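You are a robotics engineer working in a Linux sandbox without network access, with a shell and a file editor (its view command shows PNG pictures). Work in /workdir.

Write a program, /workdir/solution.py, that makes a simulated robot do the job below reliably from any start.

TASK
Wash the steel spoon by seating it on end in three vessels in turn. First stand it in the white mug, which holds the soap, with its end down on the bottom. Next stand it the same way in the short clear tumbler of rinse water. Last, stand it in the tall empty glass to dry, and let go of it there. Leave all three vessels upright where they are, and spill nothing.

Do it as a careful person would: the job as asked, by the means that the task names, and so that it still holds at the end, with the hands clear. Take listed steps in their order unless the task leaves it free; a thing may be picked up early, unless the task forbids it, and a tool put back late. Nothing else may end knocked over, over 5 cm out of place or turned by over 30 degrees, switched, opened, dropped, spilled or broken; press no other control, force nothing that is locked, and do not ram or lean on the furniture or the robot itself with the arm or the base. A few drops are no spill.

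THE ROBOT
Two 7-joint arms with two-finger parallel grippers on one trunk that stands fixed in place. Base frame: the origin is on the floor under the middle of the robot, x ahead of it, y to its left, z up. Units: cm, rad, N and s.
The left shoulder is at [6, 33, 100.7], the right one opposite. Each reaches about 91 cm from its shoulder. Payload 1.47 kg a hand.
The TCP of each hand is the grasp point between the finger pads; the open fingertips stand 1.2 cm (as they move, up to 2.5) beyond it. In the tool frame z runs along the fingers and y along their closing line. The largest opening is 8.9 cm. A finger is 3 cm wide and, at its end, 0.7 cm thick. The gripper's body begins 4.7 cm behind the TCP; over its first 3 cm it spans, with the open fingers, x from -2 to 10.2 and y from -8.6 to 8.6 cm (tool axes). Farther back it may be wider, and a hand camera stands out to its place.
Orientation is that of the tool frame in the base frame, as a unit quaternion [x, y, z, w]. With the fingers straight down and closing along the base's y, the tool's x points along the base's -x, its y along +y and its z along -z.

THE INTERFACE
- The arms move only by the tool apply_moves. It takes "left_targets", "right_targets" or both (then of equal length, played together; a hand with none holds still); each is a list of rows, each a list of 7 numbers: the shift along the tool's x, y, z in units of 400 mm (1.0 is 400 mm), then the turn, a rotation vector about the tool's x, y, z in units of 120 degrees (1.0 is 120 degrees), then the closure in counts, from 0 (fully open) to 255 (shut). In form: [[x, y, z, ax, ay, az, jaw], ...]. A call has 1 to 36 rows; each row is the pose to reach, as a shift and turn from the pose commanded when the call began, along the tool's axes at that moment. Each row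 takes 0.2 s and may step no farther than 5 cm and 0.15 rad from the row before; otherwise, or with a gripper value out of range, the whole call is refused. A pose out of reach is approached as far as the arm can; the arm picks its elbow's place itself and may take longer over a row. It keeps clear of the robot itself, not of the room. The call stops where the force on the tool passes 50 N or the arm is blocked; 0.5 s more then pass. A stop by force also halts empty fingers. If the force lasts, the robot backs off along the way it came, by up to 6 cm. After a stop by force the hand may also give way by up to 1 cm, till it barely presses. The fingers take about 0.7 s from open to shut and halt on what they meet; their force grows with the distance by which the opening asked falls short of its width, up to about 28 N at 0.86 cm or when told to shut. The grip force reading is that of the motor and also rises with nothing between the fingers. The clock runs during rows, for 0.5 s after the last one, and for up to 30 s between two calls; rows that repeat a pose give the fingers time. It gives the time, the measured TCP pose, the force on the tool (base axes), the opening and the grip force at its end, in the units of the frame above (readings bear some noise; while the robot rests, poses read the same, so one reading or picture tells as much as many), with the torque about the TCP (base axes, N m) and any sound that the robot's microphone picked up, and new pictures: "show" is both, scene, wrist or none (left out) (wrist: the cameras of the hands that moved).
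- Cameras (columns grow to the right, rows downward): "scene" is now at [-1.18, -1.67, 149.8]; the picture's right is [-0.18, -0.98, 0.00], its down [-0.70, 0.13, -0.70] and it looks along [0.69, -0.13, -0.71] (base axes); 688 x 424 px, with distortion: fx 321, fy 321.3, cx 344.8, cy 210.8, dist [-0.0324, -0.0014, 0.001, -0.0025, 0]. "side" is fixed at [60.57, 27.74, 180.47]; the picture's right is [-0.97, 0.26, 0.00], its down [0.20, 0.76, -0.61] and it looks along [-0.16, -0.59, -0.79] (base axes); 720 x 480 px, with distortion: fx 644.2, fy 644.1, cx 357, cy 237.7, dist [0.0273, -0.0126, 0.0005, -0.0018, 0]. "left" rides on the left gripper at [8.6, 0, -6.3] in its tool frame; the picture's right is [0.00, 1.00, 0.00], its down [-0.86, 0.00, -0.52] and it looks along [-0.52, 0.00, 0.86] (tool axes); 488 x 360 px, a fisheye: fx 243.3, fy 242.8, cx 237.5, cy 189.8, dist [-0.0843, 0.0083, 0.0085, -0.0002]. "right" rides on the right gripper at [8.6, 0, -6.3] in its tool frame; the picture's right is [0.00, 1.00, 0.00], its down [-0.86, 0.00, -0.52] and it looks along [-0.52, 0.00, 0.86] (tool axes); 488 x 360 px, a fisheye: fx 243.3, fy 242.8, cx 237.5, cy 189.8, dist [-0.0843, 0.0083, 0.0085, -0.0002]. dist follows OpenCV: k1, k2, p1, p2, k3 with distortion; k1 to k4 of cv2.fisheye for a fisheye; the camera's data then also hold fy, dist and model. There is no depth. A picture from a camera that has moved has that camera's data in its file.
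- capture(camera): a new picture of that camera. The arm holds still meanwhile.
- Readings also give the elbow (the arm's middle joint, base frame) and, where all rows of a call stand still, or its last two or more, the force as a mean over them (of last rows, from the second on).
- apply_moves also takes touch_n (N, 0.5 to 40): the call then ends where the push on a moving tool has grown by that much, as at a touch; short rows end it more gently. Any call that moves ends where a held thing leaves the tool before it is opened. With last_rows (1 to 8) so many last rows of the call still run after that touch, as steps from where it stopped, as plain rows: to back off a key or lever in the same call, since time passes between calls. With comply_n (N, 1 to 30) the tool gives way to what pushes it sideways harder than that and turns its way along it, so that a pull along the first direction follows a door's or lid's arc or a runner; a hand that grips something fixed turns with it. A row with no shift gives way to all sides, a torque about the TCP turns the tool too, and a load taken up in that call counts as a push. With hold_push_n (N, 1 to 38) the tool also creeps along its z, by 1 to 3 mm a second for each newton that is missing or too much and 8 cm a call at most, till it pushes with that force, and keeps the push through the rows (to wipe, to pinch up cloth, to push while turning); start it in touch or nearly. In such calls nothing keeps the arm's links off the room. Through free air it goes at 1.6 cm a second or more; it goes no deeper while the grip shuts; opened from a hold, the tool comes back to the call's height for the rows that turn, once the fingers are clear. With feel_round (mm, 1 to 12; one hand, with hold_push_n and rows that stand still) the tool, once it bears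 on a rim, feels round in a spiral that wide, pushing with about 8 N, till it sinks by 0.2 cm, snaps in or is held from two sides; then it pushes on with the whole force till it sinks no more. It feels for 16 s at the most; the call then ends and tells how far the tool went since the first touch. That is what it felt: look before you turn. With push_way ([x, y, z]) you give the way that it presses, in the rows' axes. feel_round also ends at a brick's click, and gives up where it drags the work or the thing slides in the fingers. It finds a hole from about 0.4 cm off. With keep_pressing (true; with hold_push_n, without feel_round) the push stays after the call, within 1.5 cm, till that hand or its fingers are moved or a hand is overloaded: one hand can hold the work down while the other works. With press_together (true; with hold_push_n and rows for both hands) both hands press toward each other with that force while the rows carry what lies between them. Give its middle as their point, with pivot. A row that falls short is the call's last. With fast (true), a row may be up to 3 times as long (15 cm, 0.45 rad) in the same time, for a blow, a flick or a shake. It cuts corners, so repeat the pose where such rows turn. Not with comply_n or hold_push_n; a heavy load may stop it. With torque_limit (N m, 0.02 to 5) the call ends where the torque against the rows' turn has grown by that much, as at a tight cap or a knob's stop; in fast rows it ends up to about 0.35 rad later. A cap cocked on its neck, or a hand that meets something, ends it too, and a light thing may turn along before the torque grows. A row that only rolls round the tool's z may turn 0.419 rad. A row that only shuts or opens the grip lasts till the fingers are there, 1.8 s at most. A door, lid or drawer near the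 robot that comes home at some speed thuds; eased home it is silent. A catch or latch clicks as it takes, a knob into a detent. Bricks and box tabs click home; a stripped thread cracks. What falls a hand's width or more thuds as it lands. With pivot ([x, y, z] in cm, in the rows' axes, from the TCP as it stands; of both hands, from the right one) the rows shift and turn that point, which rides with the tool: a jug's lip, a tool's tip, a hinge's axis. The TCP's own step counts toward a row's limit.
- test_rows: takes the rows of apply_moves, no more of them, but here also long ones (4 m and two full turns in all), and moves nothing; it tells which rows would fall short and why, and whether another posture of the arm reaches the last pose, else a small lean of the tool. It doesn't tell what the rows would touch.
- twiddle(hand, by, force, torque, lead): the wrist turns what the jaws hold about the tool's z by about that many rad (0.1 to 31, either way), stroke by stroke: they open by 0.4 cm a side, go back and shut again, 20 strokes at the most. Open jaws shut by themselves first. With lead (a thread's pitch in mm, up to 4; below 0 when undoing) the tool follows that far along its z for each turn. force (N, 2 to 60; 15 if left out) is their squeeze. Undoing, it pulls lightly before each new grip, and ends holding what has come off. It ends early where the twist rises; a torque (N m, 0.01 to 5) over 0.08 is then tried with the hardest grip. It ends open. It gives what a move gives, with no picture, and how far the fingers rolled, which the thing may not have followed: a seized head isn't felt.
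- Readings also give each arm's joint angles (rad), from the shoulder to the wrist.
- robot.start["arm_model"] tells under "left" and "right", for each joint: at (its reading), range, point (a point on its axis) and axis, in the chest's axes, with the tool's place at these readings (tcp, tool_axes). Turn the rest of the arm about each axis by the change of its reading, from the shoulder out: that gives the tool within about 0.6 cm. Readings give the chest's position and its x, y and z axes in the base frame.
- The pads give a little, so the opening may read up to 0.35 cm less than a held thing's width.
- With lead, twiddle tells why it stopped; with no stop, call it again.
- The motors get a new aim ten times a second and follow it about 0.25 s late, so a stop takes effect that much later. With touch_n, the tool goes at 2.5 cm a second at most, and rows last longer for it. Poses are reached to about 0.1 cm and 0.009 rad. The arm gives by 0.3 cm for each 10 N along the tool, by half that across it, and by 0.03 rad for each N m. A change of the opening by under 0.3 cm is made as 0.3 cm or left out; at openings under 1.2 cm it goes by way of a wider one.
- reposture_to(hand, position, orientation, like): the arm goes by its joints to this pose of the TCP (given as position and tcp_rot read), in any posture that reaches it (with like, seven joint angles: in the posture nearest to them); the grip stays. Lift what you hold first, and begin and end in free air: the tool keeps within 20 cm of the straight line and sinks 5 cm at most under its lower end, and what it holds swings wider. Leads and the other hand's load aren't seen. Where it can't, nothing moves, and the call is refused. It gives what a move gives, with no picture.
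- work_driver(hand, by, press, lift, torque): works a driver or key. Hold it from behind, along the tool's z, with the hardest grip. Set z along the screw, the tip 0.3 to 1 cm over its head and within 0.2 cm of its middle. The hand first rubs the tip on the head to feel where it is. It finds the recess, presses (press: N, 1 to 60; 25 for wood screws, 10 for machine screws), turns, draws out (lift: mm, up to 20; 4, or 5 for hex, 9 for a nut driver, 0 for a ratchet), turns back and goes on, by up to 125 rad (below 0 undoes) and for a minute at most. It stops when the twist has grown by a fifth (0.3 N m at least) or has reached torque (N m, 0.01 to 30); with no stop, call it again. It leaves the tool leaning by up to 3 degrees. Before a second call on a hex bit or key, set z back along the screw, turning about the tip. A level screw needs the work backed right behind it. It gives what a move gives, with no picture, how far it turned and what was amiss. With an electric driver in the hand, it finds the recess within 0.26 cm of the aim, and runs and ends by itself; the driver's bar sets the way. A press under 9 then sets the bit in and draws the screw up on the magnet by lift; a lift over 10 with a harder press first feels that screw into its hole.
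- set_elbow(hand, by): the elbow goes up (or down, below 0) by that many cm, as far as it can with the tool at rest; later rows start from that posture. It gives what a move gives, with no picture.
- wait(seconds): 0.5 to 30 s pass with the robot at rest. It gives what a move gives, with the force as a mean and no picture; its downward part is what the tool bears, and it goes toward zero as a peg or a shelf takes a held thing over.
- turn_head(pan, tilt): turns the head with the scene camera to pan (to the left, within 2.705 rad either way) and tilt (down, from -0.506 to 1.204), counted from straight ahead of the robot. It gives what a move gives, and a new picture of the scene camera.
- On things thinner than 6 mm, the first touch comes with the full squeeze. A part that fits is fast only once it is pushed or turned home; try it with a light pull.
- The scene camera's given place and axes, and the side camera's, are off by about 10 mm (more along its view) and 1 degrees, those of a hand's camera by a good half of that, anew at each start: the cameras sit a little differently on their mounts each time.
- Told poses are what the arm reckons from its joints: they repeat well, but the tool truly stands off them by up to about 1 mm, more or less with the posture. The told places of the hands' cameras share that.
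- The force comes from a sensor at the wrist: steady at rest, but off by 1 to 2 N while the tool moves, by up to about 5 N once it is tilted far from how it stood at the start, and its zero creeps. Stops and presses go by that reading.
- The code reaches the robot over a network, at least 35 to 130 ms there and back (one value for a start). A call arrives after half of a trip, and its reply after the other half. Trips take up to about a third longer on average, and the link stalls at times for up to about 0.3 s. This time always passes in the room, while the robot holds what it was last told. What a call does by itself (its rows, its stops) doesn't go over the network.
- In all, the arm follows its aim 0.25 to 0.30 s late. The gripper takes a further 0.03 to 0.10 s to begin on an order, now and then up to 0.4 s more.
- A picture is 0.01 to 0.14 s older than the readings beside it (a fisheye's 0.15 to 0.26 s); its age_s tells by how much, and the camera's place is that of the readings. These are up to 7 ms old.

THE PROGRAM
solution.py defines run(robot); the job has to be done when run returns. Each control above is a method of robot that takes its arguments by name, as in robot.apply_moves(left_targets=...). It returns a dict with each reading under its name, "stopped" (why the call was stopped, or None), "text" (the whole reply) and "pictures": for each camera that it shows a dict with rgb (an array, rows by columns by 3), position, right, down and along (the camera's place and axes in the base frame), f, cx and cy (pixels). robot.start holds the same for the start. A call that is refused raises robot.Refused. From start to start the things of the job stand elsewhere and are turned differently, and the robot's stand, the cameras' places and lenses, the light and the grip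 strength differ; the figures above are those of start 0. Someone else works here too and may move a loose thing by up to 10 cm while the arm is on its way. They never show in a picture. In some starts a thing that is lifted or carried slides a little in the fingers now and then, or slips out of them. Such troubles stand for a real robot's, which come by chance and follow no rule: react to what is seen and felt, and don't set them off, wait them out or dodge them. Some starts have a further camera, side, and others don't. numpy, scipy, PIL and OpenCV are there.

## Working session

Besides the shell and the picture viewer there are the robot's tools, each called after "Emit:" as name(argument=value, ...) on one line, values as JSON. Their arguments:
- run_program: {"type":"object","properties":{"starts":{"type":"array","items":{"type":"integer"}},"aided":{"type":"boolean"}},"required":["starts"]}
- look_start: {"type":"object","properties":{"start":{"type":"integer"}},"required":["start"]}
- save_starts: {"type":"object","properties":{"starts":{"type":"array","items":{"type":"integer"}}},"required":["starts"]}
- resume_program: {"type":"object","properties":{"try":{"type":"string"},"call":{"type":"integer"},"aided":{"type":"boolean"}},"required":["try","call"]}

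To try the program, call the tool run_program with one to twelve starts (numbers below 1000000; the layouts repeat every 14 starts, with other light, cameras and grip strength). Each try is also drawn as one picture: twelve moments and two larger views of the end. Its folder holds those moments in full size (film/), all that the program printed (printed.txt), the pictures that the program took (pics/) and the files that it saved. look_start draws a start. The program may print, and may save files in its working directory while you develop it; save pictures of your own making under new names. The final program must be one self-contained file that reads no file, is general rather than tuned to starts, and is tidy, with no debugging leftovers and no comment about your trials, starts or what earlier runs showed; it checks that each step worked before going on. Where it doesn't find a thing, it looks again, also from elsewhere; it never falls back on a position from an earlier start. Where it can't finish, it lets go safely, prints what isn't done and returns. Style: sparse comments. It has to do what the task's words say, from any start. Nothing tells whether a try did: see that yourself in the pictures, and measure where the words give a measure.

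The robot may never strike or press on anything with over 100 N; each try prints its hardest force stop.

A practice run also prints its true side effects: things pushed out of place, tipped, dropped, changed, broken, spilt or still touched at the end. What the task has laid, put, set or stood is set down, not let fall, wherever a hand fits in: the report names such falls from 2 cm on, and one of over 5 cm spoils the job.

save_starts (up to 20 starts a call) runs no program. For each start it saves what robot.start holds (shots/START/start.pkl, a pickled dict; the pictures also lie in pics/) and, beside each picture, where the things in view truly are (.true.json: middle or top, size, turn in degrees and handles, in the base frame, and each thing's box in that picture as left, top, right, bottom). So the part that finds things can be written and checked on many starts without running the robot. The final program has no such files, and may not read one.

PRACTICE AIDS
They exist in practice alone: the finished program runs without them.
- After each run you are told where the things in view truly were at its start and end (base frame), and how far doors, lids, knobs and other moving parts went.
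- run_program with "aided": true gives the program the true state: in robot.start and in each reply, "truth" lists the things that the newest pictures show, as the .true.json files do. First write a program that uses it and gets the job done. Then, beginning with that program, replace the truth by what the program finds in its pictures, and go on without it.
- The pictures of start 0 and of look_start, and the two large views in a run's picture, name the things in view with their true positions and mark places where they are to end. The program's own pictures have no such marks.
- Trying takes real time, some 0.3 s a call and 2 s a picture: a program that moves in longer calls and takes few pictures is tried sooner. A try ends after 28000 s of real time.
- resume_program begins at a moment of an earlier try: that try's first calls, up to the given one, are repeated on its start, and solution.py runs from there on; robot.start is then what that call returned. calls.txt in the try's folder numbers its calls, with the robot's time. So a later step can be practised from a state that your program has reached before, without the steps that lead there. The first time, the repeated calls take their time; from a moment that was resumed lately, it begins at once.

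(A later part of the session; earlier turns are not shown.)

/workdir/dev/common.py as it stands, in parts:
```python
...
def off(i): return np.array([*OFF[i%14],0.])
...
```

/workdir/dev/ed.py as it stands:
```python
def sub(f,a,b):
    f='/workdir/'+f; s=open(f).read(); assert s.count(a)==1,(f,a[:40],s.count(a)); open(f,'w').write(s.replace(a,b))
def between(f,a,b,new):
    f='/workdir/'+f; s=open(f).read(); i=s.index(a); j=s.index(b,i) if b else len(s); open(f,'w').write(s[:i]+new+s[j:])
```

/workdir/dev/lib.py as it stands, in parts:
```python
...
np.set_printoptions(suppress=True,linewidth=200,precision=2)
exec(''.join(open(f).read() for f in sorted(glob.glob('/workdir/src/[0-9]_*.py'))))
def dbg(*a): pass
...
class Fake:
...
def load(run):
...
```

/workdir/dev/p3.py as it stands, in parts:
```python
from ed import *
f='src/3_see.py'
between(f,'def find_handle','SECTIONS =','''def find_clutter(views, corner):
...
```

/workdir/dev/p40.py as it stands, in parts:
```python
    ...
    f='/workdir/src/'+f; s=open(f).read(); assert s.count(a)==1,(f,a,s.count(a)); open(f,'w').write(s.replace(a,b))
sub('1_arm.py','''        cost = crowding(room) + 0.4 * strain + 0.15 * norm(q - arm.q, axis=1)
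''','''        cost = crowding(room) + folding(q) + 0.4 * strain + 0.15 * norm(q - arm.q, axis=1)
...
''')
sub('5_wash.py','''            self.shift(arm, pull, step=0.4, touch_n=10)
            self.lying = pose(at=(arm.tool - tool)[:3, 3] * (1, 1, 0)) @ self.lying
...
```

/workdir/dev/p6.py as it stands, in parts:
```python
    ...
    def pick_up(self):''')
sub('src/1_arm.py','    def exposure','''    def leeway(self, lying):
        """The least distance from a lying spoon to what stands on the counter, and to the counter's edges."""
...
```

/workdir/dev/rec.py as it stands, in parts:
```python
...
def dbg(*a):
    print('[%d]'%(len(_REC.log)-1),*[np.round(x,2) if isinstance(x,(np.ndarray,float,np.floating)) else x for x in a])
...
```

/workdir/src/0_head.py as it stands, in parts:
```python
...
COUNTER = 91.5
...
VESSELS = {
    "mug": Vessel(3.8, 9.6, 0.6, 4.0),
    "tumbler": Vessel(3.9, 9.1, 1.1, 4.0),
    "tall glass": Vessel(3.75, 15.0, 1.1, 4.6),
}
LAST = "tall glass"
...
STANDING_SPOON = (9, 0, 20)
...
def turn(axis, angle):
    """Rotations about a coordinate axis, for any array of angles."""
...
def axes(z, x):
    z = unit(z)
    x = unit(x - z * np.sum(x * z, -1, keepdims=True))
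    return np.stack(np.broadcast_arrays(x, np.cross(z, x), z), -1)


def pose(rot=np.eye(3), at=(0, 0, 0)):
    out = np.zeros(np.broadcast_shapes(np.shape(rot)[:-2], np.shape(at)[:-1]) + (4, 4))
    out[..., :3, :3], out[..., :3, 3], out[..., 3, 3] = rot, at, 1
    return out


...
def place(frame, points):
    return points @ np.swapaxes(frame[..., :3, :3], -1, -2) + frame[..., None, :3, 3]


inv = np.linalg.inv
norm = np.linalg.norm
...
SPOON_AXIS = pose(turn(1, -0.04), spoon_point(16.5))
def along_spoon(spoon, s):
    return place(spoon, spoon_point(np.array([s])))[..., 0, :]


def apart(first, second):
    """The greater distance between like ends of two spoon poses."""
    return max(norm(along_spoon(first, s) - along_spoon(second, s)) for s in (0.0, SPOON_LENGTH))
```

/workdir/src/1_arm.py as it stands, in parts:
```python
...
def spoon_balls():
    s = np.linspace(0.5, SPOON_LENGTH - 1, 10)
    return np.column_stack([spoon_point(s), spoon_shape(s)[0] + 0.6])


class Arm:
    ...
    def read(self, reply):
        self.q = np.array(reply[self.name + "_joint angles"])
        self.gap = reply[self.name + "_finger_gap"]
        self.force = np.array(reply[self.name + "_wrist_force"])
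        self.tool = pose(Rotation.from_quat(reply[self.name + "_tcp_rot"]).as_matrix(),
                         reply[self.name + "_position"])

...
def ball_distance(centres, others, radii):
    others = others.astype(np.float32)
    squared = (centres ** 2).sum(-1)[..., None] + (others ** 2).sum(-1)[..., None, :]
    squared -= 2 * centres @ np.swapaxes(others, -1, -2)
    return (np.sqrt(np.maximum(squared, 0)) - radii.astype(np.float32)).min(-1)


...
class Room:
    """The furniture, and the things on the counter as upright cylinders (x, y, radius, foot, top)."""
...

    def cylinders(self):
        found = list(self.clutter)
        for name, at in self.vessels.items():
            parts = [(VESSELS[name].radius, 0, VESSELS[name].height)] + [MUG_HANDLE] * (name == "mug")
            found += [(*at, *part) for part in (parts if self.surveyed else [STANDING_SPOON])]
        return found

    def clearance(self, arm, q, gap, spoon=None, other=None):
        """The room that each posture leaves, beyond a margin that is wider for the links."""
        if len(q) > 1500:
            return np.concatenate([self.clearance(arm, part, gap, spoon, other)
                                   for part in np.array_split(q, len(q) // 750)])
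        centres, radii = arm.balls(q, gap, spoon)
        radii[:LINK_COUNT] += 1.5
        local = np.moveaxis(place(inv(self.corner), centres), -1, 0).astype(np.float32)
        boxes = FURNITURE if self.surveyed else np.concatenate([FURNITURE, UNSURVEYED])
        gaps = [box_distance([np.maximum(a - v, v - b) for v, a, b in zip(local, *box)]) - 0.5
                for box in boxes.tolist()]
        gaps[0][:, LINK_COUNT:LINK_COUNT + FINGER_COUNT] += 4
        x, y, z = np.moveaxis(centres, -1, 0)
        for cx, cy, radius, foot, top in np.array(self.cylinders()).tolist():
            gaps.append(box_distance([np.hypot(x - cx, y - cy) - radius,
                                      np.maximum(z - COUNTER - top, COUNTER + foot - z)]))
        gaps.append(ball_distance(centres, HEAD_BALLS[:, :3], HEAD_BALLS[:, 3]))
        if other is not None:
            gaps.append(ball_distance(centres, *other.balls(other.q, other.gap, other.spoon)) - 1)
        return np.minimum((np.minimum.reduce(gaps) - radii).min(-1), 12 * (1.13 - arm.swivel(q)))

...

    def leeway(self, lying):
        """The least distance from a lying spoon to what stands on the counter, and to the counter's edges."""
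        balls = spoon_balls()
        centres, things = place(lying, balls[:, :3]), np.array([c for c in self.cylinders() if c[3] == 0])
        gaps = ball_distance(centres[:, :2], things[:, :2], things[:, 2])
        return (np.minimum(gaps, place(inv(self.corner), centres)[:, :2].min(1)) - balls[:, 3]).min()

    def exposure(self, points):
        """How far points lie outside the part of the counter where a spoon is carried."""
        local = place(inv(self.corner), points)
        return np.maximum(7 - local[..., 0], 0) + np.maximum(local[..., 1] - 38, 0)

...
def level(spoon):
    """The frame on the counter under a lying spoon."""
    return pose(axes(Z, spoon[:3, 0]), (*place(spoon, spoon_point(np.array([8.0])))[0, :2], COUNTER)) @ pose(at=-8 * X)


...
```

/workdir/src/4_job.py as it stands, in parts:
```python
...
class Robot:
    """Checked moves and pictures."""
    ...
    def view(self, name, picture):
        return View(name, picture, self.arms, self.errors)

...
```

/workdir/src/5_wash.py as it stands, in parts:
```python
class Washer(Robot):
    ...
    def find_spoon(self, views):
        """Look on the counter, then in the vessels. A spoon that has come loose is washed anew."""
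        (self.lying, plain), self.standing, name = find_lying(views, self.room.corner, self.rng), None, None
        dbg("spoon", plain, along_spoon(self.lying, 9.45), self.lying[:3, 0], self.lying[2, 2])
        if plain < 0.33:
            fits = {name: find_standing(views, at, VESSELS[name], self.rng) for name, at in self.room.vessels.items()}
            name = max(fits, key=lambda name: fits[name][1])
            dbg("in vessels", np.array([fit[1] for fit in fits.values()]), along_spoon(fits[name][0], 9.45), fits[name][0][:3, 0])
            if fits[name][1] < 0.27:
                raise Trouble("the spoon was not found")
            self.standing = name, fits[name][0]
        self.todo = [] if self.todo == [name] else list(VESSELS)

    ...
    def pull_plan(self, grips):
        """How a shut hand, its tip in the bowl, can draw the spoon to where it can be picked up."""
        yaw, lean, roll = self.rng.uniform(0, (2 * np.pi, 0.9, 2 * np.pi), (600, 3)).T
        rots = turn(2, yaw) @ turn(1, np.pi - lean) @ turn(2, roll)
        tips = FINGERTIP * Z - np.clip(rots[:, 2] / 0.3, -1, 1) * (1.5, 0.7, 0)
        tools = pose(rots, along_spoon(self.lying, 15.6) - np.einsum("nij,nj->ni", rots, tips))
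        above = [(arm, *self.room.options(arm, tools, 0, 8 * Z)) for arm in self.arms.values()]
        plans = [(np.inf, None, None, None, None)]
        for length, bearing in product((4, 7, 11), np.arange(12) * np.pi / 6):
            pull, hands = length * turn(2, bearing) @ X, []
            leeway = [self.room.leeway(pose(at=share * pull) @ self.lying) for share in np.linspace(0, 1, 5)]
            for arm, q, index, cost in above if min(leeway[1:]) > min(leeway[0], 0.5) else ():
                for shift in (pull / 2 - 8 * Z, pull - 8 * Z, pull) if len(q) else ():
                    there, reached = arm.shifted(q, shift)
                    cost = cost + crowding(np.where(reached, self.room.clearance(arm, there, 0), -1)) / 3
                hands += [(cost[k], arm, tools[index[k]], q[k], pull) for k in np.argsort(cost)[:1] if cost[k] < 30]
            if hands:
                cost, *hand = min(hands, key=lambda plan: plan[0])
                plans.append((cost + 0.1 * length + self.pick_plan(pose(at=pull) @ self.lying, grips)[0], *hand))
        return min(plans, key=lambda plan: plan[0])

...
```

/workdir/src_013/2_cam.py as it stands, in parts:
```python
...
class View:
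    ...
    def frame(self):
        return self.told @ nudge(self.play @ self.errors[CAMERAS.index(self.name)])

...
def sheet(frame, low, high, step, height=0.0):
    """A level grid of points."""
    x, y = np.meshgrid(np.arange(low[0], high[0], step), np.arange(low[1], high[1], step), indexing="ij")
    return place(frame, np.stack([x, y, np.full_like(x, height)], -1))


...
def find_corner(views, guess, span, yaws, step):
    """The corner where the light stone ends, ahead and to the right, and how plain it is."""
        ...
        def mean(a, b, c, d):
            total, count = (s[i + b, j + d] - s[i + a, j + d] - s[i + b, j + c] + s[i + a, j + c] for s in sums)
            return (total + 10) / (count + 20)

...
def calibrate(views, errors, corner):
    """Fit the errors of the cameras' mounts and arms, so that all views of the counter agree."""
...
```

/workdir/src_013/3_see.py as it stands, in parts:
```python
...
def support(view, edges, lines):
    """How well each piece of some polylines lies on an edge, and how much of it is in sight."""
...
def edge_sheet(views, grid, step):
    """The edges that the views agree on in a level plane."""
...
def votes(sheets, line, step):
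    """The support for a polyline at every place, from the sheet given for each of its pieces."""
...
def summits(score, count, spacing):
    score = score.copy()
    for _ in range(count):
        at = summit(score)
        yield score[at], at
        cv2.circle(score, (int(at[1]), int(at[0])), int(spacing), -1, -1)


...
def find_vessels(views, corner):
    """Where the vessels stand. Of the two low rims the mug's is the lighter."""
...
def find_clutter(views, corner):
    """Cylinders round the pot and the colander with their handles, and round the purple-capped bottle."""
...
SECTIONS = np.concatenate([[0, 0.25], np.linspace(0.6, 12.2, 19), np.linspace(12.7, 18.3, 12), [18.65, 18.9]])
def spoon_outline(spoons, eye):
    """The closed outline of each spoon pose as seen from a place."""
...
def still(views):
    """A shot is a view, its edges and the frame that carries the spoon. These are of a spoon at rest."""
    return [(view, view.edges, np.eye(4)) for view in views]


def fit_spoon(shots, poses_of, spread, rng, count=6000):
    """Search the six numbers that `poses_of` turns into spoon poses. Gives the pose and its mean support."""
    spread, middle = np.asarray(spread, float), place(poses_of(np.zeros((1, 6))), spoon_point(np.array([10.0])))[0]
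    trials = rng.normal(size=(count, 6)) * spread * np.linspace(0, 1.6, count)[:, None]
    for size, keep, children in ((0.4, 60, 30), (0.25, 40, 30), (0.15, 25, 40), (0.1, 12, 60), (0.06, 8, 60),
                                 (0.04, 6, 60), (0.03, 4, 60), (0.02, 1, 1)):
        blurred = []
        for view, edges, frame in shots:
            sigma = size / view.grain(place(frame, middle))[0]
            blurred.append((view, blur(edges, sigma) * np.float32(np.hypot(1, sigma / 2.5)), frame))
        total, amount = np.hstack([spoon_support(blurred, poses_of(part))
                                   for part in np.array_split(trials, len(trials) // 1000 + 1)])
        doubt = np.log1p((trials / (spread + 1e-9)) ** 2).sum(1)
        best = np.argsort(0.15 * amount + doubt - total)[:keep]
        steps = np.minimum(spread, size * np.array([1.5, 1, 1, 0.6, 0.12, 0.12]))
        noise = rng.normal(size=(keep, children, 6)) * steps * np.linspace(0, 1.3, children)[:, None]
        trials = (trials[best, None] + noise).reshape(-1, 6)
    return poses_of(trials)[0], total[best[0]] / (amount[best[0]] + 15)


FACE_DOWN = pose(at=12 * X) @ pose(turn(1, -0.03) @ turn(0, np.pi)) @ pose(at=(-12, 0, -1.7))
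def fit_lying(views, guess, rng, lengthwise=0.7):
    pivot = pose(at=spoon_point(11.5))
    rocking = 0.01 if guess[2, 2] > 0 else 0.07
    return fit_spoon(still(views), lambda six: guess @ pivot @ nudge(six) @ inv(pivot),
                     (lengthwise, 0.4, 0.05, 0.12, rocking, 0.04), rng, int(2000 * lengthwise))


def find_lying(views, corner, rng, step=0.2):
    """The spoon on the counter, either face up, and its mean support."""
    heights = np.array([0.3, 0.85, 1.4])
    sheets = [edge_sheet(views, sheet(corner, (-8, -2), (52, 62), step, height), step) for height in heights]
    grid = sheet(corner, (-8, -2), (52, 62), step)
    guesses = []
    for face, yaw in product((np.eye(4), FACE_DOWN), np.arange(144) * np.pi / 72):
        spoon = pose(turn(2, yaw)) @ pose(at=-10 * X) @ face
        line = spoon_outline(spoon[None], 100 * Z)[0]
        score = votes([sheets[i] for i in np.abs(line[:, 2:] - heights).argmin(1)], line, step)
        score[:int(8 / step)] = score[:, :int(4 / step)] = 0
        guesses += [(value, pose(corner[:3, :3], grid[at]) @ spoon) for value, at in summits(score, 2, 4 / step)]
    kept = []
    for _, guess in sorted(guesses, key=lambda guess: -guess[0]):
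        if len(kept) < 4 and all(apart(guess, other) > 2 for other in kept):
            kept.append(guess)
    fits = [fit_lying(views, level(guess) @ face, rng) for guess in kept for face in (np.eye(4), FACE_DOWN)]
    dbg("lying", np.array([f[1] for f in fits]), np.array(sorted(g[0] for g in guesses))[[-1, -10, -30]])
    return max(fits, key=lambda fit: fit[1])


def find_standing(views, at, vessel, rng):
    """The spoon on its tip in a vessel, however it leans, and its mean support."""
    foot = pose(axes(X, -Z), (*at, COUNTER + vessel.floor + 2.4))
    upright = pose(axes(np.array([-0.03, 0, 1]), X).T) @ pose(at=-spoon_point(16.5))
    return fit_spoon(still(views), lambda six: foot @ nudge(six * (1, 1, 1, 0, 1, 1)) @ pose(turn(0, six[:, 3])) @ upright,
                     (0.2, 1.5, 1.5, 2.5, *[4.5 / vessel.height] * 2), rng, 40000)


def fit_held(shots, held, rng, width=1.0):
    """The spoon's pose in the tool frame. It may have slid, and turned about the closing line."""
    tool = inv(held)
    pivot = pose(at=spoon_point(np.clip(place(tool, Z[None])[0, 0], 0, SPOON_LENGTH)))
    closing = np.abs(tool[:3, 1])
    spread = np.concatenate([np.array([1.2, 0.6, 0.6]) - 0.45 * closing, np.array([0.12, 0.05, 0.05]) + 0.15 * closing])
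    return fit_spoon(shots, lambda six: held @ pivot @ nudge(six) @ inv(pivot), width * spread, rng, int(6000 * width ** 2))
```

```bash
cd /workdir; for s in 1 10; do echo "=== $s"; grep -v "rings\|light\|cap\|\] room\|calibration\|\] rim\|\] lying" runs/014_start$s/out.txt | cut -c1-140; done;  for s in 2 3 5 9; do echo "=== $s"; grep "\] spoon\|pull\|in vessels\|take out\|taken\|  !" runs/014_start$s/out.txt | cut -c1-110 | head -9; done; grep "in vessels\|take out\|taken" runs/014_start9/out.txt; grep -h "posture off" runs/014_start{3,9}/out.txt | head -8
```

```text
=== 1
[45] spoon 0.56 [61.99 -8.93 92.76] [-1.   -0.    0.01] 1.0
Setback: no hand can get at the spoon.
[102] spoon 0.52 [62.12 -8.88 92.76] [-1.   -0.    0.01] 1.0
[102] picker 4.12 left [-0.41  0.03 -0.91  8.16 -0.06  2.91]
[109] still there 0.39 0.12
[112] touched 0.04
[115] still there 0.44 0.27
[117] gap 0.88
[118] meeting 5.28 [ 7.72 28.27 25.75 23.95 35.42 19.15]
[143] held 0.46 0.67 [ 7.8  -0.1   2.26] 0.88
[146] taken 0.41 0.88 [-1.8  2.2  1.3] [-0.04 -0.15  0.02]
[148] dip mug 0.33 [-0.17 -0.21  0.48  1.71 -0.6   1.63 -1.55]
[166] held 0.53 0.9 [2.26 0.42 0.37] 0.41
[169] bottom 0.11 stopped in row 15 (r [-0.1 -0.5 -0.2]
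Setback: TEST left in mug.
[223] spoon 0.35 [ 94.16 -14.02  92.82] [-0.93 -0.37 -0.03] 0.98
Setback: no hand can get at the spoon.
[276] spoon 0.32 [45.18 10.9  91.48] [-0.56  0.8   0.21] -0.98
[276] in vessels [0.36 0.18 0.25] [ 49.38 -30.45 100.21] [-0.11 -0.59 -0.8 ]
[276] take out 3.3 right [ 0.64 -0.65 -0.4 ]
[297] taken 0.41 2.56 [-0.9 -2.   2.5] [-0.06 -0.19  0.04]
[298] dip mug 0.45 [ 0.79 -0.41 -0.46  1.79  2.65 -0.9   0.44]
[313] held 0.56 0.96 [1.89 0.33 0.27] 0.36
[316] bottom 0.08 stopped in row 14 (r [-0.4 -0.5  0.4]
[321] dip tumbler 0.31 [ 1.46  0.   -0.89  1.48  2.6  -0.93  0.72]
[335] held 0.48 0.2 [1.92 0.26 0.34] 0.36
[338] bottom 0.13 stopped in row 15 (r [-0.8 -0.4  0.1]
[343] dip tall glass 1.95 [ 1.33  0.64 -1.68  1.38 -0.02  1.17 -2.26]
  posture off 356 [-0.34  0.    0.34 -0.    0.01 -0.   -0.  ] [ 1.34 -0.   -1.02  1.21  1.54 -0.11 -1.32]
[370] held 0.68 0.7 [2.02 0.47 0.44] 0.36
[373] bottom 0.29 stopped in row 12 (r [-0.7 -0.3 -0.2]
[421] standing 0.49
=== 10
[48] spoon 0.57 [65.93 -5.09 92.77] [1.   0.03 0.01] 1.0
[48] pull 6.3 right [-0. -4.  0.] [ 0.65  0.03 -0.76]
[57] still there 0.46 0.13
[60] touched -0.29
[119] spoon 0.52 [66.08 -8.92 92.77] [ 1.   -0.01  0.  ] 0.97
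[119] picker 4.04 left [ 0.4   0.24 -0.88  8.86 -0.49  2.82]
[134] still there 0.45 0.23
[137] touched 0.03
[140] still there 0.44 0.28
[142] gap 0.76
[143] meeting 6.05 [10.37 30.15 33.18 13.66 21.03 16.93]
[164] held 0.48 0.8 [ 9.48 -0.17  2.08] 0.76
[167] taken 0.41 0.76 [-2.3  1.2  0.3] [-0.13  0.15  0.  ]
[169] dip mug 0.63 [ 2.07  0.3  -1.7   1.62 -0.58  1.46 -1.69]
[202] held 0.59 0.3 [ 2.21 -0.27  0.16] 0.41
[205] bottom 0.26 stopped in row 14 (r [0.1 0.  0.3]
[210] dip tumbler 0.08 [ 1.84  0.34 -1.17  1.4  -0.56  1.58 -1.6 ]
[224] held 0.56 0.14 [ 2.19 -0.17  0.14] 0.41
[227] bottom 0.23 stopped in row 13 (r [-0.1  0.2  0.3]
Setback: TEST left in tumbler.
[287] spoon 0.53 [47.44  9.49 91.22] [-0.05  0.97  0.24] -0.44
Setback: no hand can get at the spoon.
[335] spoon 0.32 [56.16  9.09 91.88] [-0.9   0.44 -0.02] -0.74
[335] in vessels [0.35 0.41 0.18] [ 47.63  -5.57 100.29] [ 0.61 -0.17 -0.77]
[335] take out 3.05 right [ 0.32 -0.76 -0.57]
[351] taken 0.41 2.6 [ 1.5 -0.5  3.3] [-0.07  0.12 -0.04]
[352] dip mug 0.23 [ 1.5   0.46 -1.36  1.27 -0.25  1.72 -1.71]
[372] held 0.59 1.72 [ 1.96 -0.64  0.09] 0.36
[375] bottom 0.44 stopped in row 12 (r [-0.1 -0.2  0.2]
[380] dip tumbler 0.08 [ 1.59  0.4  -1.14  1.17 -0.19  1.7  -1.82]
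[394] held 0.57 1.21 [1.51 0.45 0.12] 0.32
[397] bottom 0.22 stopped in row 12 (r [0.1 0.1 0.2]
[402] dip tall glass 2.22 [ 0.82  0.46 -0.71  0.93 -0.08  1.25 -2.55]
[416] held 0.58 3.18 [0.86 0.33 0.11] 0.28
Setback: the spoon has shifted in the fingers.
[416] meeting 4.24 [12.78 35.65 27.01 31.41 36.08 23.75]
[443] held 0.57 0.39 [ 0.82  0.29 -0.06] 0.28
[446] taken 0.28 0.28 [0.3 1.6 0.5] [ 0.02  0.02 -0.  ]
[448] meeting 7.21 [11.42 33.51 27.07 25.17 37.28 14.64]
[476] held 0.5 1.4 [10.19 -0.13  1.28] 0.24
[479] taken 0.41 0.28 [-1.2 -0.5  0.6] [-0.02 -0.    0.03]
[481] dip tall glass 1.98 [ 0.74  0.56 -1.06  0.93  0.89  1.29  2.55]
[495] held 0.58 0.76 [1.88 0.57 0.24] 0.36
[498] bottom 0.26 stopped in row 13 (r [ 0.1 -0.1  0.7]
[537] standing 0.27
The spoon is not seen standing in the tall glass.
=== 2
[51] spoon 0.57 [47.33  8.62 90.9 ] [-0.07  0.98  0.19] -0.25
[99] spoon 0.57 [ 47.18 -31.43  91.12] [-0.09 -0.97  0.24] -0.26
[164] spoon 0.55 [66.89 -3.91 92.71] [-1.    0.    0.01] 1.0
[211] taken 0.4 0.88 [-0.1  0.8  0.3] [-0.01 -0.07 -0.03]
[314] spoon 0.55 [ 47.14 -32.08  91.04] [-0.1  -0.97  0.2 ] -0.42
[379] spoon 0.48 [ 47.31 -27.26  91.45] [-0.12 -0.99  0.1 ] -0.69
[454] spoon 0.56 [47.38  7.79 91.22] [-0.06  0.97  0.25] -0.46
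[495] spoon 0.53 [ 47.43 -24.98  92.44] [ 0.13 -0.99  0.06] 0.53
[547] spoon 0.49 [ 47.26 -31.36  91.16] [-0.06 -0.97  0.25] -0.5
=== 3
[52] spoon 0.44 [82.31 14.04 92.76] [-0.99 -0.12  0.  ] 1.0
[52] pull 6.25 left [2.   3.46 0.  ] [ 0.21 -0.35 -0.91]
[110] spoon 0.41 [84.29 17.51 92.77] [-0.99 -0.11  0.01] 1.0
[156] taken 0.35 0.8 [-2.   4.2  2.5] [-0.02  0.14  0.  ]
[260] spoon 0.37 [66.39 34.03 91.85] [ 0.92 -0.4  -0.02] -0.73
[300] spoon 0.36 [57.14 -8.12 91.03] [ 0.13 -0.91  0.4 ] -0.91
[346] spoon 0.51 [57.48 30.55 91.34] [-0.14 -0.99  0.03] -0.41
[346] pull 5.66 right [ 2.   -3.46  0.  ] [ 0.63  0.4  -0.67]
[400] spoon 0.41 [65.89 33.37 91.65] [ 0.79 -0.61  0.09] -0.53
=== 5
[50] spoon 0.53 [61.88 -3.89 92.76] [-1.   -0.    0.01] 1.0
[50] pull 4.25 right [-2.   -3.46  0.  ] [ 0.12  0.2  -0.97]
[113] spoon 0.58 [60.11 -7.31 92.77] [-1.    0.01  0.01] 1.0
[155] taken 0.41 0.88 [-1.1  1.2  0.4] [-0.02  0.03  0.05]
[238] spoon 0.39 [52.26  8.96 91.68] [ 0.95 -0.31  0.07] -0.61
[289] spoon 0.36 [ 41.85 -33.03  90.81] [ 0.1  -0.96  0.25] -0.95
[358] spoon 0.47 [ 42.37 -30.6   91.2 ] [-0.07 -0.96  0.28] -0.47
[428] spoon 0.54 [42.41  7.29 91.29] [-0.11  0.99  0.07] -0.49
[475] spoon 0.48 [ 42.41 -31.96  91.07] [-0.06 -0.96  0.26] -0.38
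=== 9
[51] spoon 0.51 [71.82 -9.58 92.74] [1.   0.01 0.01] 0.99
[51] pull 5.43 right [-2.   -3.46  0.  ] [ 0.47  0.35 -0.81]
  ! 71 apply_moves 102.7 ['stopped in row 4 (right hand): the held thing left the tool; the commanded pose is 
[124] spoon 0.49 [ 69.62 -12.95  92.77] [1.   0.02 0.01] 1.0
[159] taken 0.39 0.81 [ 0.  -0.1  0.8] [ 0.05 -0.02  0.02]
[246] spoon 0.36 [50.73  4.34 91.89] [-0.85  0.53 -0.06] -0.72
[296] spoon 0.46 [42.39  0.84 91.26] [-0.13 -0.99  0.11] -0.6
[296] pull 4.45 left [ 3.5  -6.06  0.  ] [ 0.36  0.08 -0.93]
[353] spoon 0.41 [53.03  3.76 91.57] [ 0.95 -0.27  0.15] -0.6
[159] taken 0.39 0.81 [ 0.  -0.1  0.8] [ 0.05 -0.02  0.02]
[636] in vessels [0.44 0.16 0.22] [ 42.39 -30.54  91.47] [ 0.25 -0.88  0.4 ]
[915] in vessels [0.46 0.21 0.22] [ 43.17 -32.42  92.12] [ 0.05 -0.93  0.36]
[915] take out 10.1 right [ 0.34 -0.61 -0.72]
[925] taken 3.33 2.8 [-0.7  0.  -0.1] [ 0.05 -0.04 -4.63]
  posture off 142 [ 0.06 -0.26  0.14 -0.   -0.22 -0.24 -0.01] [ 2.16  0.69 -1.77  1.76  1.72  0.53  1.88]
  posture off 143 [-0.04 -0.38  0.31 -0.08 -0.04 -0.32 -0.3 ] [ 2.06  0.73 -1.71  1.76  2.05  0.45  1.87]
  posture off 162 [-0.11 -0.27  0.31 -0.05 -0.   -0.13 -0.34] [ 1.58  0.92 -1.48  1.53  2.67  0.59  1.53]
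  posture off 163 [-0.12 -0.28  0.35 -0.05 -0.09 -0.19 -0.26] [ 1.59  0.88 -1.5   1.52  2.47  0.7   1.29]
  posture off 25 [-0.27 -0.01  0.28 -0.   -0.01 -0.    0.01] [ 1.25  0.04 -1.02  1.42  0.15  1.98 -2.74]
  posture off 382 [ 0.26  0.01 -0.27 -0.01  0.02  0.   -0.01] [ 0.93  0.02 -0.24  1.52 -0.16  0.83  0.22]
  posture off 485 [-0.34  0.    0.35  0.   -0.02 -0.    0.01] [-0.17  0.04  0.33  1.32  0.01  1.5   1.49]
  posture off 556 [-0.29  0.    0.28 -0.    0.01  0.   -0.  ] [ 0.44 -0.05 -0.11  1.53  0.01  1.37 -0.37]
```

```bash
cd /workdir/dev; sed -n 20,40p lib.py; cat show.py | head -20; cat > p42.py <<'EOF'
def sub(f,a,b):
    f='/workdir/src/'+f; s=open(f).read(); assert s.count(a)==1,(f,a,s.count(a)); open(f,'w').write(s.replace(a,b))
from ed import between
S='3_see.py'
sub(S,'''    trials = rng.normal(size=(count, 6)) * spread * np.linspace(0, 1.6, count)[:, None]
''','''    trials = np.clip(rng.normal(size=(count, 6)) * np.linspace(0, 1.6, count)[:, None], -3, 3) * spread
''')
sub(S,'''        trials = (trials[best, None] + noise).reshape(-1, 6)
''','''        trials = np.clip((trials[best, None] + noise).reshape(-1, 6), -3 * spread, 3 * spread)
''')
between('src/'+S,'def find_standing','def fit_held','''def find_standing(views, at, vessel, rng):
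    """The spoon on its tip in a vessel, leaning on the rim, and its mean support."""

    def leaning(six):
        rise, x, y, inset, roll, bearing = six.T
        bowl = np.column_stack([x, y, np.zeros_like(x)]) / np.maximum(np.hypot(x, y) / 2.6, 1)[:, None]
        bowl[:, 2] = vessel.floor + 2.3 + rise
        rest = turn(2, bearing) @ X * (vessel.rim - 0.6 + inset)[:, None] + vessel.height * Z
        rot = axes(bowl - rest, Y) @ turn(2, roll) @ turn(1, -np.pi / 2)
        return pose(rot, bowl + (*at, COUNTER)) @ inv(SPOON_AXIS)

    return fit_spoon(still(views), leaning, (0.15, 1.6, 1.6, 0.4, 3, 3), rng, 40000)


''')
EOF
python3 p42.py; cat > e34.py <<'EOF'
from lib import *; import sys
def parts(views,sp):
    A=[];S=[]
    for v in views:
        a,s=support(v,v.edges,spoon_outline(sp[None],v.frame[:3,3])); A.append((a*s)[0]); S.append(s[0])
    A=np.sum(A,0);S=np.sum(S,0); s=np.r_[SECTIONS[::-1],SECTIONS]; side=np.arange(len(s))>=len(SECTIONS)
    return np.array([A[m].sum()/(S[m].sum()+4) for m in ((s<12.5)&side,(s<12.5)&~side,(s>12.5)&side,(s>12.5)&~side)])
def surveys(run,most=5):
    log,notes=pickle.load(open(f'/workdir/runs/{run}/log.pkl','rb')); J=Robot(Fake(log[0][2])); i=int(run.split('start')[1]); corner=pose(at=off(i)+[42,-38,91.5])
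    ends={n:k['count'] for n,t,k in notes if t=='survey'}; keep=sorted(ends)[:most]; V=[];T={};first=True
    for n,(name,k,r) in enumerate(log):
        if 'left_position' in r: last=r
        T={**T,**{t['name']:t for t in r.get('truth',[])}}
        if name=='capture': V.append((k['camera'],r['pictures'][k['camera']],last))
        if n in keep or n==len(log)-1:
            views=[]
            for c,p,l in V[-ends.get(n,7):]:
                for a in J.arms.values(): a.read(l)
                views.append(J.view(c,p))
            if first: calibrate(views,J.errors,corner); first=False; ves=find_vessels(views,corner)
            yield n,n in keep,views,corner,ves,T
if __name__=='__main__':
  rng=np.random.default_rng(0)
  for run in sys.argv[1:]:
    for n,sv,views,corner,ves,T in surveys(run):
        if not sv: continue
        sp,pl=find_lying(views,corner,rng); tr=np.array(T['spoon']['centre'])
        print(run,n,'true z %.0f'%tr[2],'lying %.2f err %.1f'%(pl,norm(along_spoon(sp,9.45)-tr)),parts(views,sp),along_spoon(sp,9.45)-corner[:3,3],sp[2,[0,2]],flush=True)
        if tr[2]>95:
            for name,at in ves.items():
                sp,pl=find_standing(views,at,VESSELS[name],rng); print('      ',name[:4],'%.2f err %.1f'%(pl,norm(along_spoon(sp,9.45)-tr)),parts(views,sp))
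EOF
export OMP_NUM_THREADS=1; (timeout 560 python3 e34.py 014_start2 014_start3 014_start1 > /tmp/a.txt 2>&1 &) ; timeout 560 python3 e34.py 014_start5 014_start9 014_start10 > /tmp/b.txt 2>&1; sleep 10; cat /tmp/a.txt /tmp/b.txt
```

```text
def loadc(run,n=10):
    J,V=load(run); f=f'/workdir/dev/cal_{run}.pkl'
    if os.path.exists(f):
        J.errors[:]=pickle.load(open(f,'rb'))
    else: calibrate(V[:n],J.errors,J.room.corner); pickle.dump(J.errors,open(f,'wb'))
    for v in V: v.clear=v.unhidden()
    return J,V
def tpos(T,n):
    c=np.array(T[n]['centre'][:2]); a=np.radians(T[n]['yaw'])
    return c-(n=='mug')*1.85*np.array([np.cos(a),np.sin(a)])
def tspoon(T): return pose(turn(2,np.radians(T['spoon']['yaw'])),[*T['spoon']['centre'][:2],91.5])@pose(at=(-9.45,0,0))
RUNS=['007_start%d'%i for i in (0,1,2,4,5,6,7,8,11,12,13,17)]
def crop(v,img,c,size,out=320):
    uv=v.pixels(c[None])[0]; w=int(np.clip(size/v.grain(c),80,400))
    M=np.float32([[out/w,0,out/2-uv[0]*out/w],[0,out/w,out/2-uv[1]*out/w]]); return cv2.warpAffine(img,M,(out,out),flags=cv2.INTER_CUBIC),M
import sys; from common import *
def grid(ims,n):
    H=max(i.shape[0] for i in ims);W=max(i.shape[1] for i in ims)
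    ims=[cv2.copyMakeBorder(i,0,H-i.shape[0],0,W-i.shape[1],0) for i in ims]
    while len(ims)%n: ims.append(ims[0]*0)
    return np.vstack([np.hstack(ims[i:i+n]) for i in range(0,len(ims),n)])
def pics(run,cam,tags=None):
    L=pickle.load(open(glob.glob(f'/workdir/runs/{run}*/log.pkl')[0],'rb'))
    return [(t,r['pictures'][cam]) for t,r in L if cam in r['pictures'] and (tags is None or t in tags)]
014_start2 51 true z 92 lying 0.56 err 0.4 [0.59 0.64 0.44 0.52] [19.9  34.06  1.23] [0.01 1.  ]
014_start2 99 true z 92 lying 0.56 err 0.4 [0.61 0.66 0.41 0.49] [19.88 34.09  1.23] [0.01 1.  ]
014_start2 164 true z 92 lying 0.55 err 0.3 [0.58 0.62 0.4  0.53] [19.92 34.1   1.21] [0. 1.]
014_start2 314 true z 100 lying 0.45 err 21.9 [ 0.72  0.69 -0.03  0.01] [5.63 1.28 1.21] [0.03 0.94]
       mug 0.19 err 17.4 [ 0.22  0.16  0.4  -0.02]
       tumb 0.42 err 0.4 [0.57 0.53 0.21 0.16]
       tall 0.17 err 13.5 [0.2  0.22 0.13 0.05]
014_start2 379 true z 100 lying 0.35 err 29.3 [0.48 0.48 0.05 0.17] [ 7.26 48.46  0.26] [ 0.08 -0.93]
       mug 0.19 err 16.5 [ 0.25  0.18  0.33 -0.  ]
       tumb 0.43 err 0.4 [0.54 0.58 0.21 0.22]
       tall 0.15 err 16.3 [0.13 0.2  0.13 0.08]
014_start3 52 true z 92 lying 0.45 err 0.4 [0.47 0.49 0.21 0.59] [25.31 27.03  1.26] [0. 1.]
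014_start3 110 true z 92 lying 0.42 err 0.4 [0.47 0.41 0.25 0.51] [27.26 30.5   1.26] [0.01 1.  ]
014_start3 260 true z 100 lying 0.36 err 27.7 [0.49 0.42 0.21 0.13] [ 9.02 47.36  0.31] [ 0.03 -0.94]
       mug 0.22 err 15.8 [0.27 0.24 0.36 0.  ]
       tumb 0.33 err 0.6 [0.45 0.39 0.18 0.19]
       tall 0.17 err 19.3 [0.23 0.18 0.13 0.04]
014_start3 300 true z 100 lying 0.36 err 18.9 [0.63 0.23 0.25 0.17] [0.22 4.82 0.1 ] [ 0.14 -0.92]
       mug 0.27 err 16.3 [0.37 0.28 0.31 0.08]
       tumb 0.38 err 0.7 [0.48 0.47 0.23 0.2 ]
       tall 0.20 err 21.9 [0.27 0.24 0.08 0.13]
014_start3 346 true z 100 lying 0.38 err 24.6 [0.42 0.51 0.29 0.15] [ 0.63 44.16  0.42] [-0.01 -0.94]
       mug 0.23 err 15.9 [ 0.27  0.32  0.3  -0.03]
       tumb 0.36 err 0.5 [0.47 0.43 0.31 0.17]
       tall 0.18 err 19.5 [0.26 0.17 0.19 0.02]
014_start1 45 true z 92 lying 0.56 err 0.4 [0.59 0.65 0.41 0.54] [20.01 34.07  1.26] [0.01 1.  ]
014_start1 102 true z 92 lying 0.52 err 0.4 [0.57 0.62 0.34 0.49] [20.1  34.12  1.26] [0.01 1.  ]
014_start1 223 true z 100 lying 0.52 err 26.8 [0.71 0.59 0.52 0.23] [30.5   1.18  1.22] [-0.04  0.94]
       mug 0.36 err 0.4 [0.47 0.53 0.12 0.1 ]
       tumb 0.13 err 14.4 [0.13 0.13 0.26 0.02]
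       tall 0.26 err 15.3 [ 0.42  0.34  0.15 -0.01]
014_start1 276 true z 100 lying 0.33 err 42.2 [0.38 0.37 0.19 0.21] [ 3.24 53.9  -0.01] [ 0.21 -0.98]
       mug 0.34 err 0.5 [0.5  0.5  0.04 0.12]
       tumb 0.11 err 11.7 [ 0.13  0.14  0.25 -0.08]
       tall 0.23 err 19.1 [ 0.28  0.31 -0.02  0.23]
014_start5 50 true z 92 lying 0.53 err 0.4 [0.55 0.6  0.41 0.5 ] [19.89 34.09  1.26] [0. 1.]
014_start5 113 true z 92 lying 0.58 err 0.4 [0.67 0.65 0.36 0.58] [18.1  30.67  1.29] [0.01 1.  ]
014_start5 238 true z 100 lying 0.36 err 43.0 [0.56 0.42 0.22 0.22] [10.31 46.67  0.37] [ 0.03 -0.93]
       mug 0.39 err 0.3 [0.56 0.54 0.11 0.02]
       tumb 0.15 err 18.3 [0.15 0.12 0.09 0.28]
       tall 0.17 err 16.5 [0.24 0.21 0.13 0.02]
014_start5 289 true z 100 lying 0.34 err 22.5 [0.66 0.23 0.19 0.13] [ 0.04  5.23 -0.23] [ 0.23 -0.96]
       mug 0.38 err 0.2 [ 0.61  0.61 -0.   -0.  ]
       tumb 0.20 err 18.5 [0.15 0.24 0.23 0.16]
       tall 0.17 err 24.5 [ 0.22  0.24 -0.01  0.15]
014_start5 358 true z 100 lying 0.30 err 47.7 [0.41 0.35 0.13 0.16] [32.35 51.37  0.25] [ 0.07 -1.  ]
       mug 0.35 err 0.3 [0.54 0.57 0.04 0.03]
       tumb 0.17 err 18.4 [0.18 0.13 0.22 0.15]
       tall 0.16 err 20.4 [0.19 0.18 0.17 0.05]
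014_start9 51 true z 92 lying 0.51 err 0.4 [0.6  0.64 0.43 0.16] [29.85 33.4   1.24] [0.01 1.  ]
014_start9 124 true z 92 lying 0.50 err 0.4 [0.59 0.66 0.42 0.14] [27.53 30.03  1.25] [0.   0.94]
014_start9 246 true z 100 lying 0.32 err 38.9 [0.43 0.35 0.05 0.23] [10.5  46.76  0.37] [ 0.   -0.94]
       mug 0.31 err 0.5 [0.48 0.43 0.1  0.02]
       tumb 0.14 err 13.6 [ 0.17  0.1   0.35 -0.04]
       tall 0.23 err 17.6 [0.34 0.34 0.03 0.13]
014_start9 296 true z 100 lying 0.38 err 39.9 [0.4  0.55 0.13 0.28] [ 0.54 47.17  0.14] [ 0.1  -0.93]
       mug 0.38 err 0.5 [0.5  0.47 0.19 0.16]
       tumb 0.15 err 15.9 [0.17 0.14 0.21 0.08]
       tall 0.20 err 17.5 [0.25 0.27 0.04 0.12]
014_start9 353 true z 100 lying 0.35 err 38.9 [0.42 0.48 0.19 0.23] [10.8  46.78  0.16] [ 0.13 -0.93]
       mug 0.36 err 0.4 [0.44 0.48 0.22 0.12]
       tumb 0.13 err 12.7 [ 0.18  0.09  0.26 -0.03]
       tall 0.23 err 17.6 [0.26 0.29 0.13 0.15]
014_start10 48 true z 92 lying 0.57 err 0.4 [0.63 0.66 0.59 0.3 ] [18.94 32.93  1.27] [0.01 1.  ]
014_start10 119 true z 92 lying 0.51 err 0.4 [0.55 0.58 0.5  0.37] [19.07 29.11  1.28] [0.   0.96]
014_start10 287 true z 100 lying 0.37 err 17.0 [0.29 0.6  0.2  0.27] [ 0.27 47.24  0.06] [ 0.13 -0.99]
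       mug 0.19 err 16.8 [ 0.26  0.17  0.31 -0.  ]
       tumb 0.40 err 0.6 [0.5  0.51 0.27 0.28]
       tall 0.15 err 26.3 [0.23 0.13 0.11 0.08]
014_start10 335 true z 100 lying 0.31 err 19.6 [0.43 0.32 0.08 0.29] [10.9  46.74  0.2 ] [ 0.09 -0.93]
       mug 0.19 err 17.1 [0.3  0.16 0.21 0.02]
       tumb 0.41 err 0.4 [0.48 0.51 0.27 0.34]
       tall 0.17 err 27.3 [0.17 0.22 0.06 0.2 ]
```

```bash
cd /workdir/dev; cat > p43.py <<'EOF'
def sub(f,a,b):
    f='/workdir/src/'+f; s=open(f).read(); assert s.count(a)==1,(f,a,s.count(a)); open(f,'w').write(s.replace(a,b))
from ed import between
between('src/1_arm.py','    def leeway(self','    def exposure','''    def free(self, points):
        """The distance from points on the counter to its edges and to what stands on it."""
        things = np.array([cylinder for cylinder in self.cylinders(True) if cylinder[3] == 0])
        edges = place(inv(self.corner), points)[..., :2].min(-1)
        return np.minimum(edges, ball_distance(points[..., :2], things[:, :2], things[:, 2]))

    def leeway(self, lying):
        balls = spoon_balls()
        return self.free(place(lying, balls[:, :3])) - balls[:, 3]

''')
A='1_arm.py'
sub(A,'def cylinders(self):','def cylinders(self, bare):')
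sub(A,'(parts if self.surveyed else [STANDING_SPOON])','(parts if bare else [STANDING_SPOON])')
sub(A,'np.array(self.cylinders()).tolist()','np.array(self.cylinders(self.surveyed)).tolist()')
S='3_see.py'
between('src/'+S,'def find_lying','def find_standing','''def find_lying(views, room, rng, step=0.2):
    """The spoon on the counter, either face up, and its mean support. Only the free counter counts."""
    heights = np.array([0.3, 0.85, 1.4])
    grid = sheet(room.corner, (-4, -2), (52, 62), step)
    free = np.float32(np.clip(room.free(grid) - 0.5, 0, 1))
    sheets = [free * edge_sheet(views, grid + height * Z, step) for height in heights]
    guesses = []
    for face, yaw in product((np.eye(4), FACE_DOWN), np.arange(144) * np.pi / 72):
        spoon = pose(turn(2, yaw)) @ pose(at=-10 * X) @ face
        line = spoon_outline(spoon[None], 100 * Z)[0]
        score = votes([sheets[i] for i in np.abs(line[:, 2:] - heights).argmin(1)], line, step)
        guesses += [(value, pose(room.corner[:3, :3], grid[at]) @ spoon) for value, at in summits(score, 2, 4 / step)]
    kept = []
    for _, guess in sorted(guesses, key=lambda guess: -guess[0]):
        if len(kept) < 4 and all(apart(guess, other) > 2 for other in kept):
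            kept.append(guess)
    fits = [fit_lying(views, level(guess) @ face, rng) for guess in kept for face in (np.eye(4), FACE_DOWN)]
    fits = [(spoon, plain * np.clip(room.leeway(spoon) / 2 + 0.5, 0.4, 1).mean()) for spoon, plain in fits]
    dbg("lying", np.array([f[1] for f in fits]), np.array(sorted(g[0] for g in guesses))[[-1, -10, -30]])
    return max(fits, key=lambda fit: fit[1])


''')
W='5_wash.py'
sub(W,'find_lying(views, self.room.corner, self.rng)','find_lying(views, self.room, self.rng)')
sub(W,'self.room.leeway(pose(at=share * pull) @ self.lying) for','self.room.leeway(pose(at=share * pull) @ self.lying).min() for')
EOF
python3 p43.py; cat > e35.py <<'EOF'
from e34 import *
rng=np.random.default_rng(0)
for run in sys.argv[1:]:
    R=None
    for n,sv,views,corner,ves,T in surveys(run,6):
        if R is None:
            R=Room(find_corner(views[:-1],corner,5,np.linspace(-0.08,0.08,17),0.25)[0]); R.clutter=find_clutter(views,R.corner); R.vessels=ves
        tr=np.array(T['spoon']['centre']) if T else np.zeros(3)
        if not sv:
            if 0<tr[2]<101: continue
            f=[find_standing(views,ves[LAST],VESSELS[LAST],rng) for _ in range(2)]
            print(run,'END',np.array([x[1] for x in f]),np.array([norm(along_spoon(x[0],9.45)-tr) for x in f])); continue
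        sp,pl=find_lying(views,R,rng); fs=''
        if tr[2]<95:
            keep=R.clutter; R.clutter=keep+[(*along_spoon(sp,s)[:2],2.5,0,1) for s in np.arange(0,19,2.)]
            f,fp=find_lying(views,R,rng); R.clutter=keep; fs='false %.2f %s'%(fp,(along_spoon(f,9.45)-corner[:3,3])[:2].round(0))
        print(run,n,'z %.0f'%tr[2],'lying %.2f err %.1f'%(pl,norm(along_spoon(sp,9.45)-tr)),(along_spoon(sp,9.45)-corner[:3,3])[:2].round(0),fs,flush=True)
EOF
export OMP_NUM_THREADS=1; (timeout 570 python3 e35.py 014_start{2,3,1} 013_start{0,3} > /tmp/a.txt 2>&1 &) ; timeout 570 python3 e35.py 014_start{5,9,10} 013_start{9,10} > /tmp/b.txt 2>&1; sleep 5; cat /tmp/a.txt /tmp/b.txt
```

```text
014_start2 51 z 92 lying 0.56 err 0.3 [20. 34.] false 0.28 [52. 28.]
014_start2 99 z 92 lying 0.56 err 0.4 [20. 34.] false 0.21 [52. 23.]
014_start2 164 z 92 lying 0.55 err 0.3 [20. 34.] false 0.27 [54. 25.]
014_start2 314 z 100 lying 0.34 err 41.0 [52. 28.] 
014_start2 379 z 100 lying 0.32 err 40.9 [52. 29.] 
014_start2 454 z 100 lying 0.23 err 41.4 [53. 25.] 
014_start3 52 z 92 lying 0.45 err 0.4 [25. 27.] false 0.35 [52. 29.]
014_start3 110 z 92 lying 0.42 err 0.4 [27. 31.] false 0.33 [52. 29.]
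014_start3 260 z 100 lying 0.37 err 48.5 [52. 29.] 
014_start3 300 z 100 lying 0.35 err 48.4 [52. 29.] 
014_start3 346 z 100 lying 0.34 err 48.5 [52. 29.] 
014_start3 400 z 100 lying 0.36 err 48.4 [52. 29.] 
014_start1 45 z 92 lying 0.56 err 0.4 [20. 34.] false 0.34 [52. 29.]
014_start1 102 z 92 lying 0.52 err 0.4 [20. 34.] false 0.31 [53. 28.]
014_start1 223 z 100 lying 0.29 err 48.2 [53. 28.] 
014_start1 276 z 100 lying 0.30 err 48.2 [52. 29.] 
014_start1 END [0.49 0.49] [0.09 0.09]
013_start0 45 z 92 lying 0.57 err 0.4 [27. 20.] false 0.30 [53. 25.]
013_start0 128 z 92 lying 0.56 err 0.4 [33. 18.] false 0.33 [52. 29.]
013_start0 265 z 92 lying 0.55 err 0.4 [26. 25.] false 0.30 [53. 25.]
013_start0 END [0.36 0.36] [0.58 0.58]
013_start3 52 z 92 lying 0.46 err 0.4 [25. 27.] false 0.39 [52. 29.]
013_start3 181 z 92 lying 0.56 err 0.4 [14. 25.] false 0.36 [52. 29.]
013_start3 247 z 92 lying 0.54 err 0.4 [14. 25.] false 0.32 [52. 29.]
013_start3 318 z 92 lying 0.60 err 0.4 [15. 25.] false 0.34 [52. 29.]
013_start3 397 z 92 lying 0.55 err 0.4 [15. 25.] false 0.37 [52. 29.]
013_start3 463 z 92 lying 0.55 err 0.4 [15. 26.] false 0.36 [52. 29.]
013_start3 END [0.36 0.36] [0.49 0.48]
014_start5 50 z 92 lying 0.53 err 0.4 [20. 34.] false 0.28 [47. 15.]
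014_start5 113 z 92 lying 0.58 err 0.5 [18. 31.] false 0.27 [48. 15.]
014_start5 238 z 100 lying 0.28 err 39.4 [52. 29.] 
014_start5 289 z 100 lying 0.31 err 29.7 [48. 15.] 
014_start5 358 z 100 lying 0.26 err 39.5 [52. 29.] 
014_start5 428 z 100 lying 0.29 err 29.2 [47. 15.] 
014_start9 51 z 92 lying 0.51 err 0.4 [30. 33.] false 0.28 [50. 18.]
014_start9 124 z 92 lying 0.49 err 0.4 [28. 30.] false 0.27 [53. 25.]
014_start9 246 z 100 lying 0.34 err 48.9 [52. 29.] 
014_start9 296 z 100 lying 0.32 err 49.1 [52. 29.] 
014_start9 353 z 100 lying 0.28 err 40.6 [47. 14.] 
014_start9 401 z 100 lying 0.28 err 48.6 [52. 28.] 
014_start10 48 z 92 lying 0.57 err 0.4 [19. 33.] false 0.29 [46. 19.]
014_start10 119 z 92 lying 0.50 err 0.4 [19. 29.] false 0.28 [53. 24.]
014_start10 287 z 100 lying 0.26 err 51.1 [47. 14.] 
014_start10 335 z 100 lying 0.24 err 53.1 [52. 24.] 
014_start10 END [0.27 0.27] [0.24 0.24]
013_start9 50 z 92 lying 0.51 err 0.3 [30. 33.] false 0.28 [47. 15.]
013_start9 120 z 92 lying 0.48 err 0.4 [26. 33.] false 0.32 [52. 28.]
013_start9 177 z 92 lying 0.55 err 0.5 [23. 29.] false 0.32 [52. 29.]
013_start9 321 z 92 lying 0.51 err 0.4 [18. 34.] false 0.29 [52. 28.]
013_start9 END [0.41 0.41] [0.41 0.42]
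013_start10 45 z 92 lying 0.55 err 0.4 [19. 33.] false 0.28 [46. 19.]
013_start10 114 z 92 lying 0.54 err 0.4 [22. 33.] false 0.22 [46. 24.]
013_start10 183 z 92 lying 0.53 err 0.5 [15. 28.] false 0.23 [46. 24.]
013_start10 304 z 92 lying 0.55 err 0.5 [26. 32.] false 0.28 [53. 25.]
013_start10 357 z 92 lying 0.56 err 0.4 [25. 32.] false 0.28 [46. 19.]
013_start10 END [0.44 0.44] [0.57 0.6 ]
```

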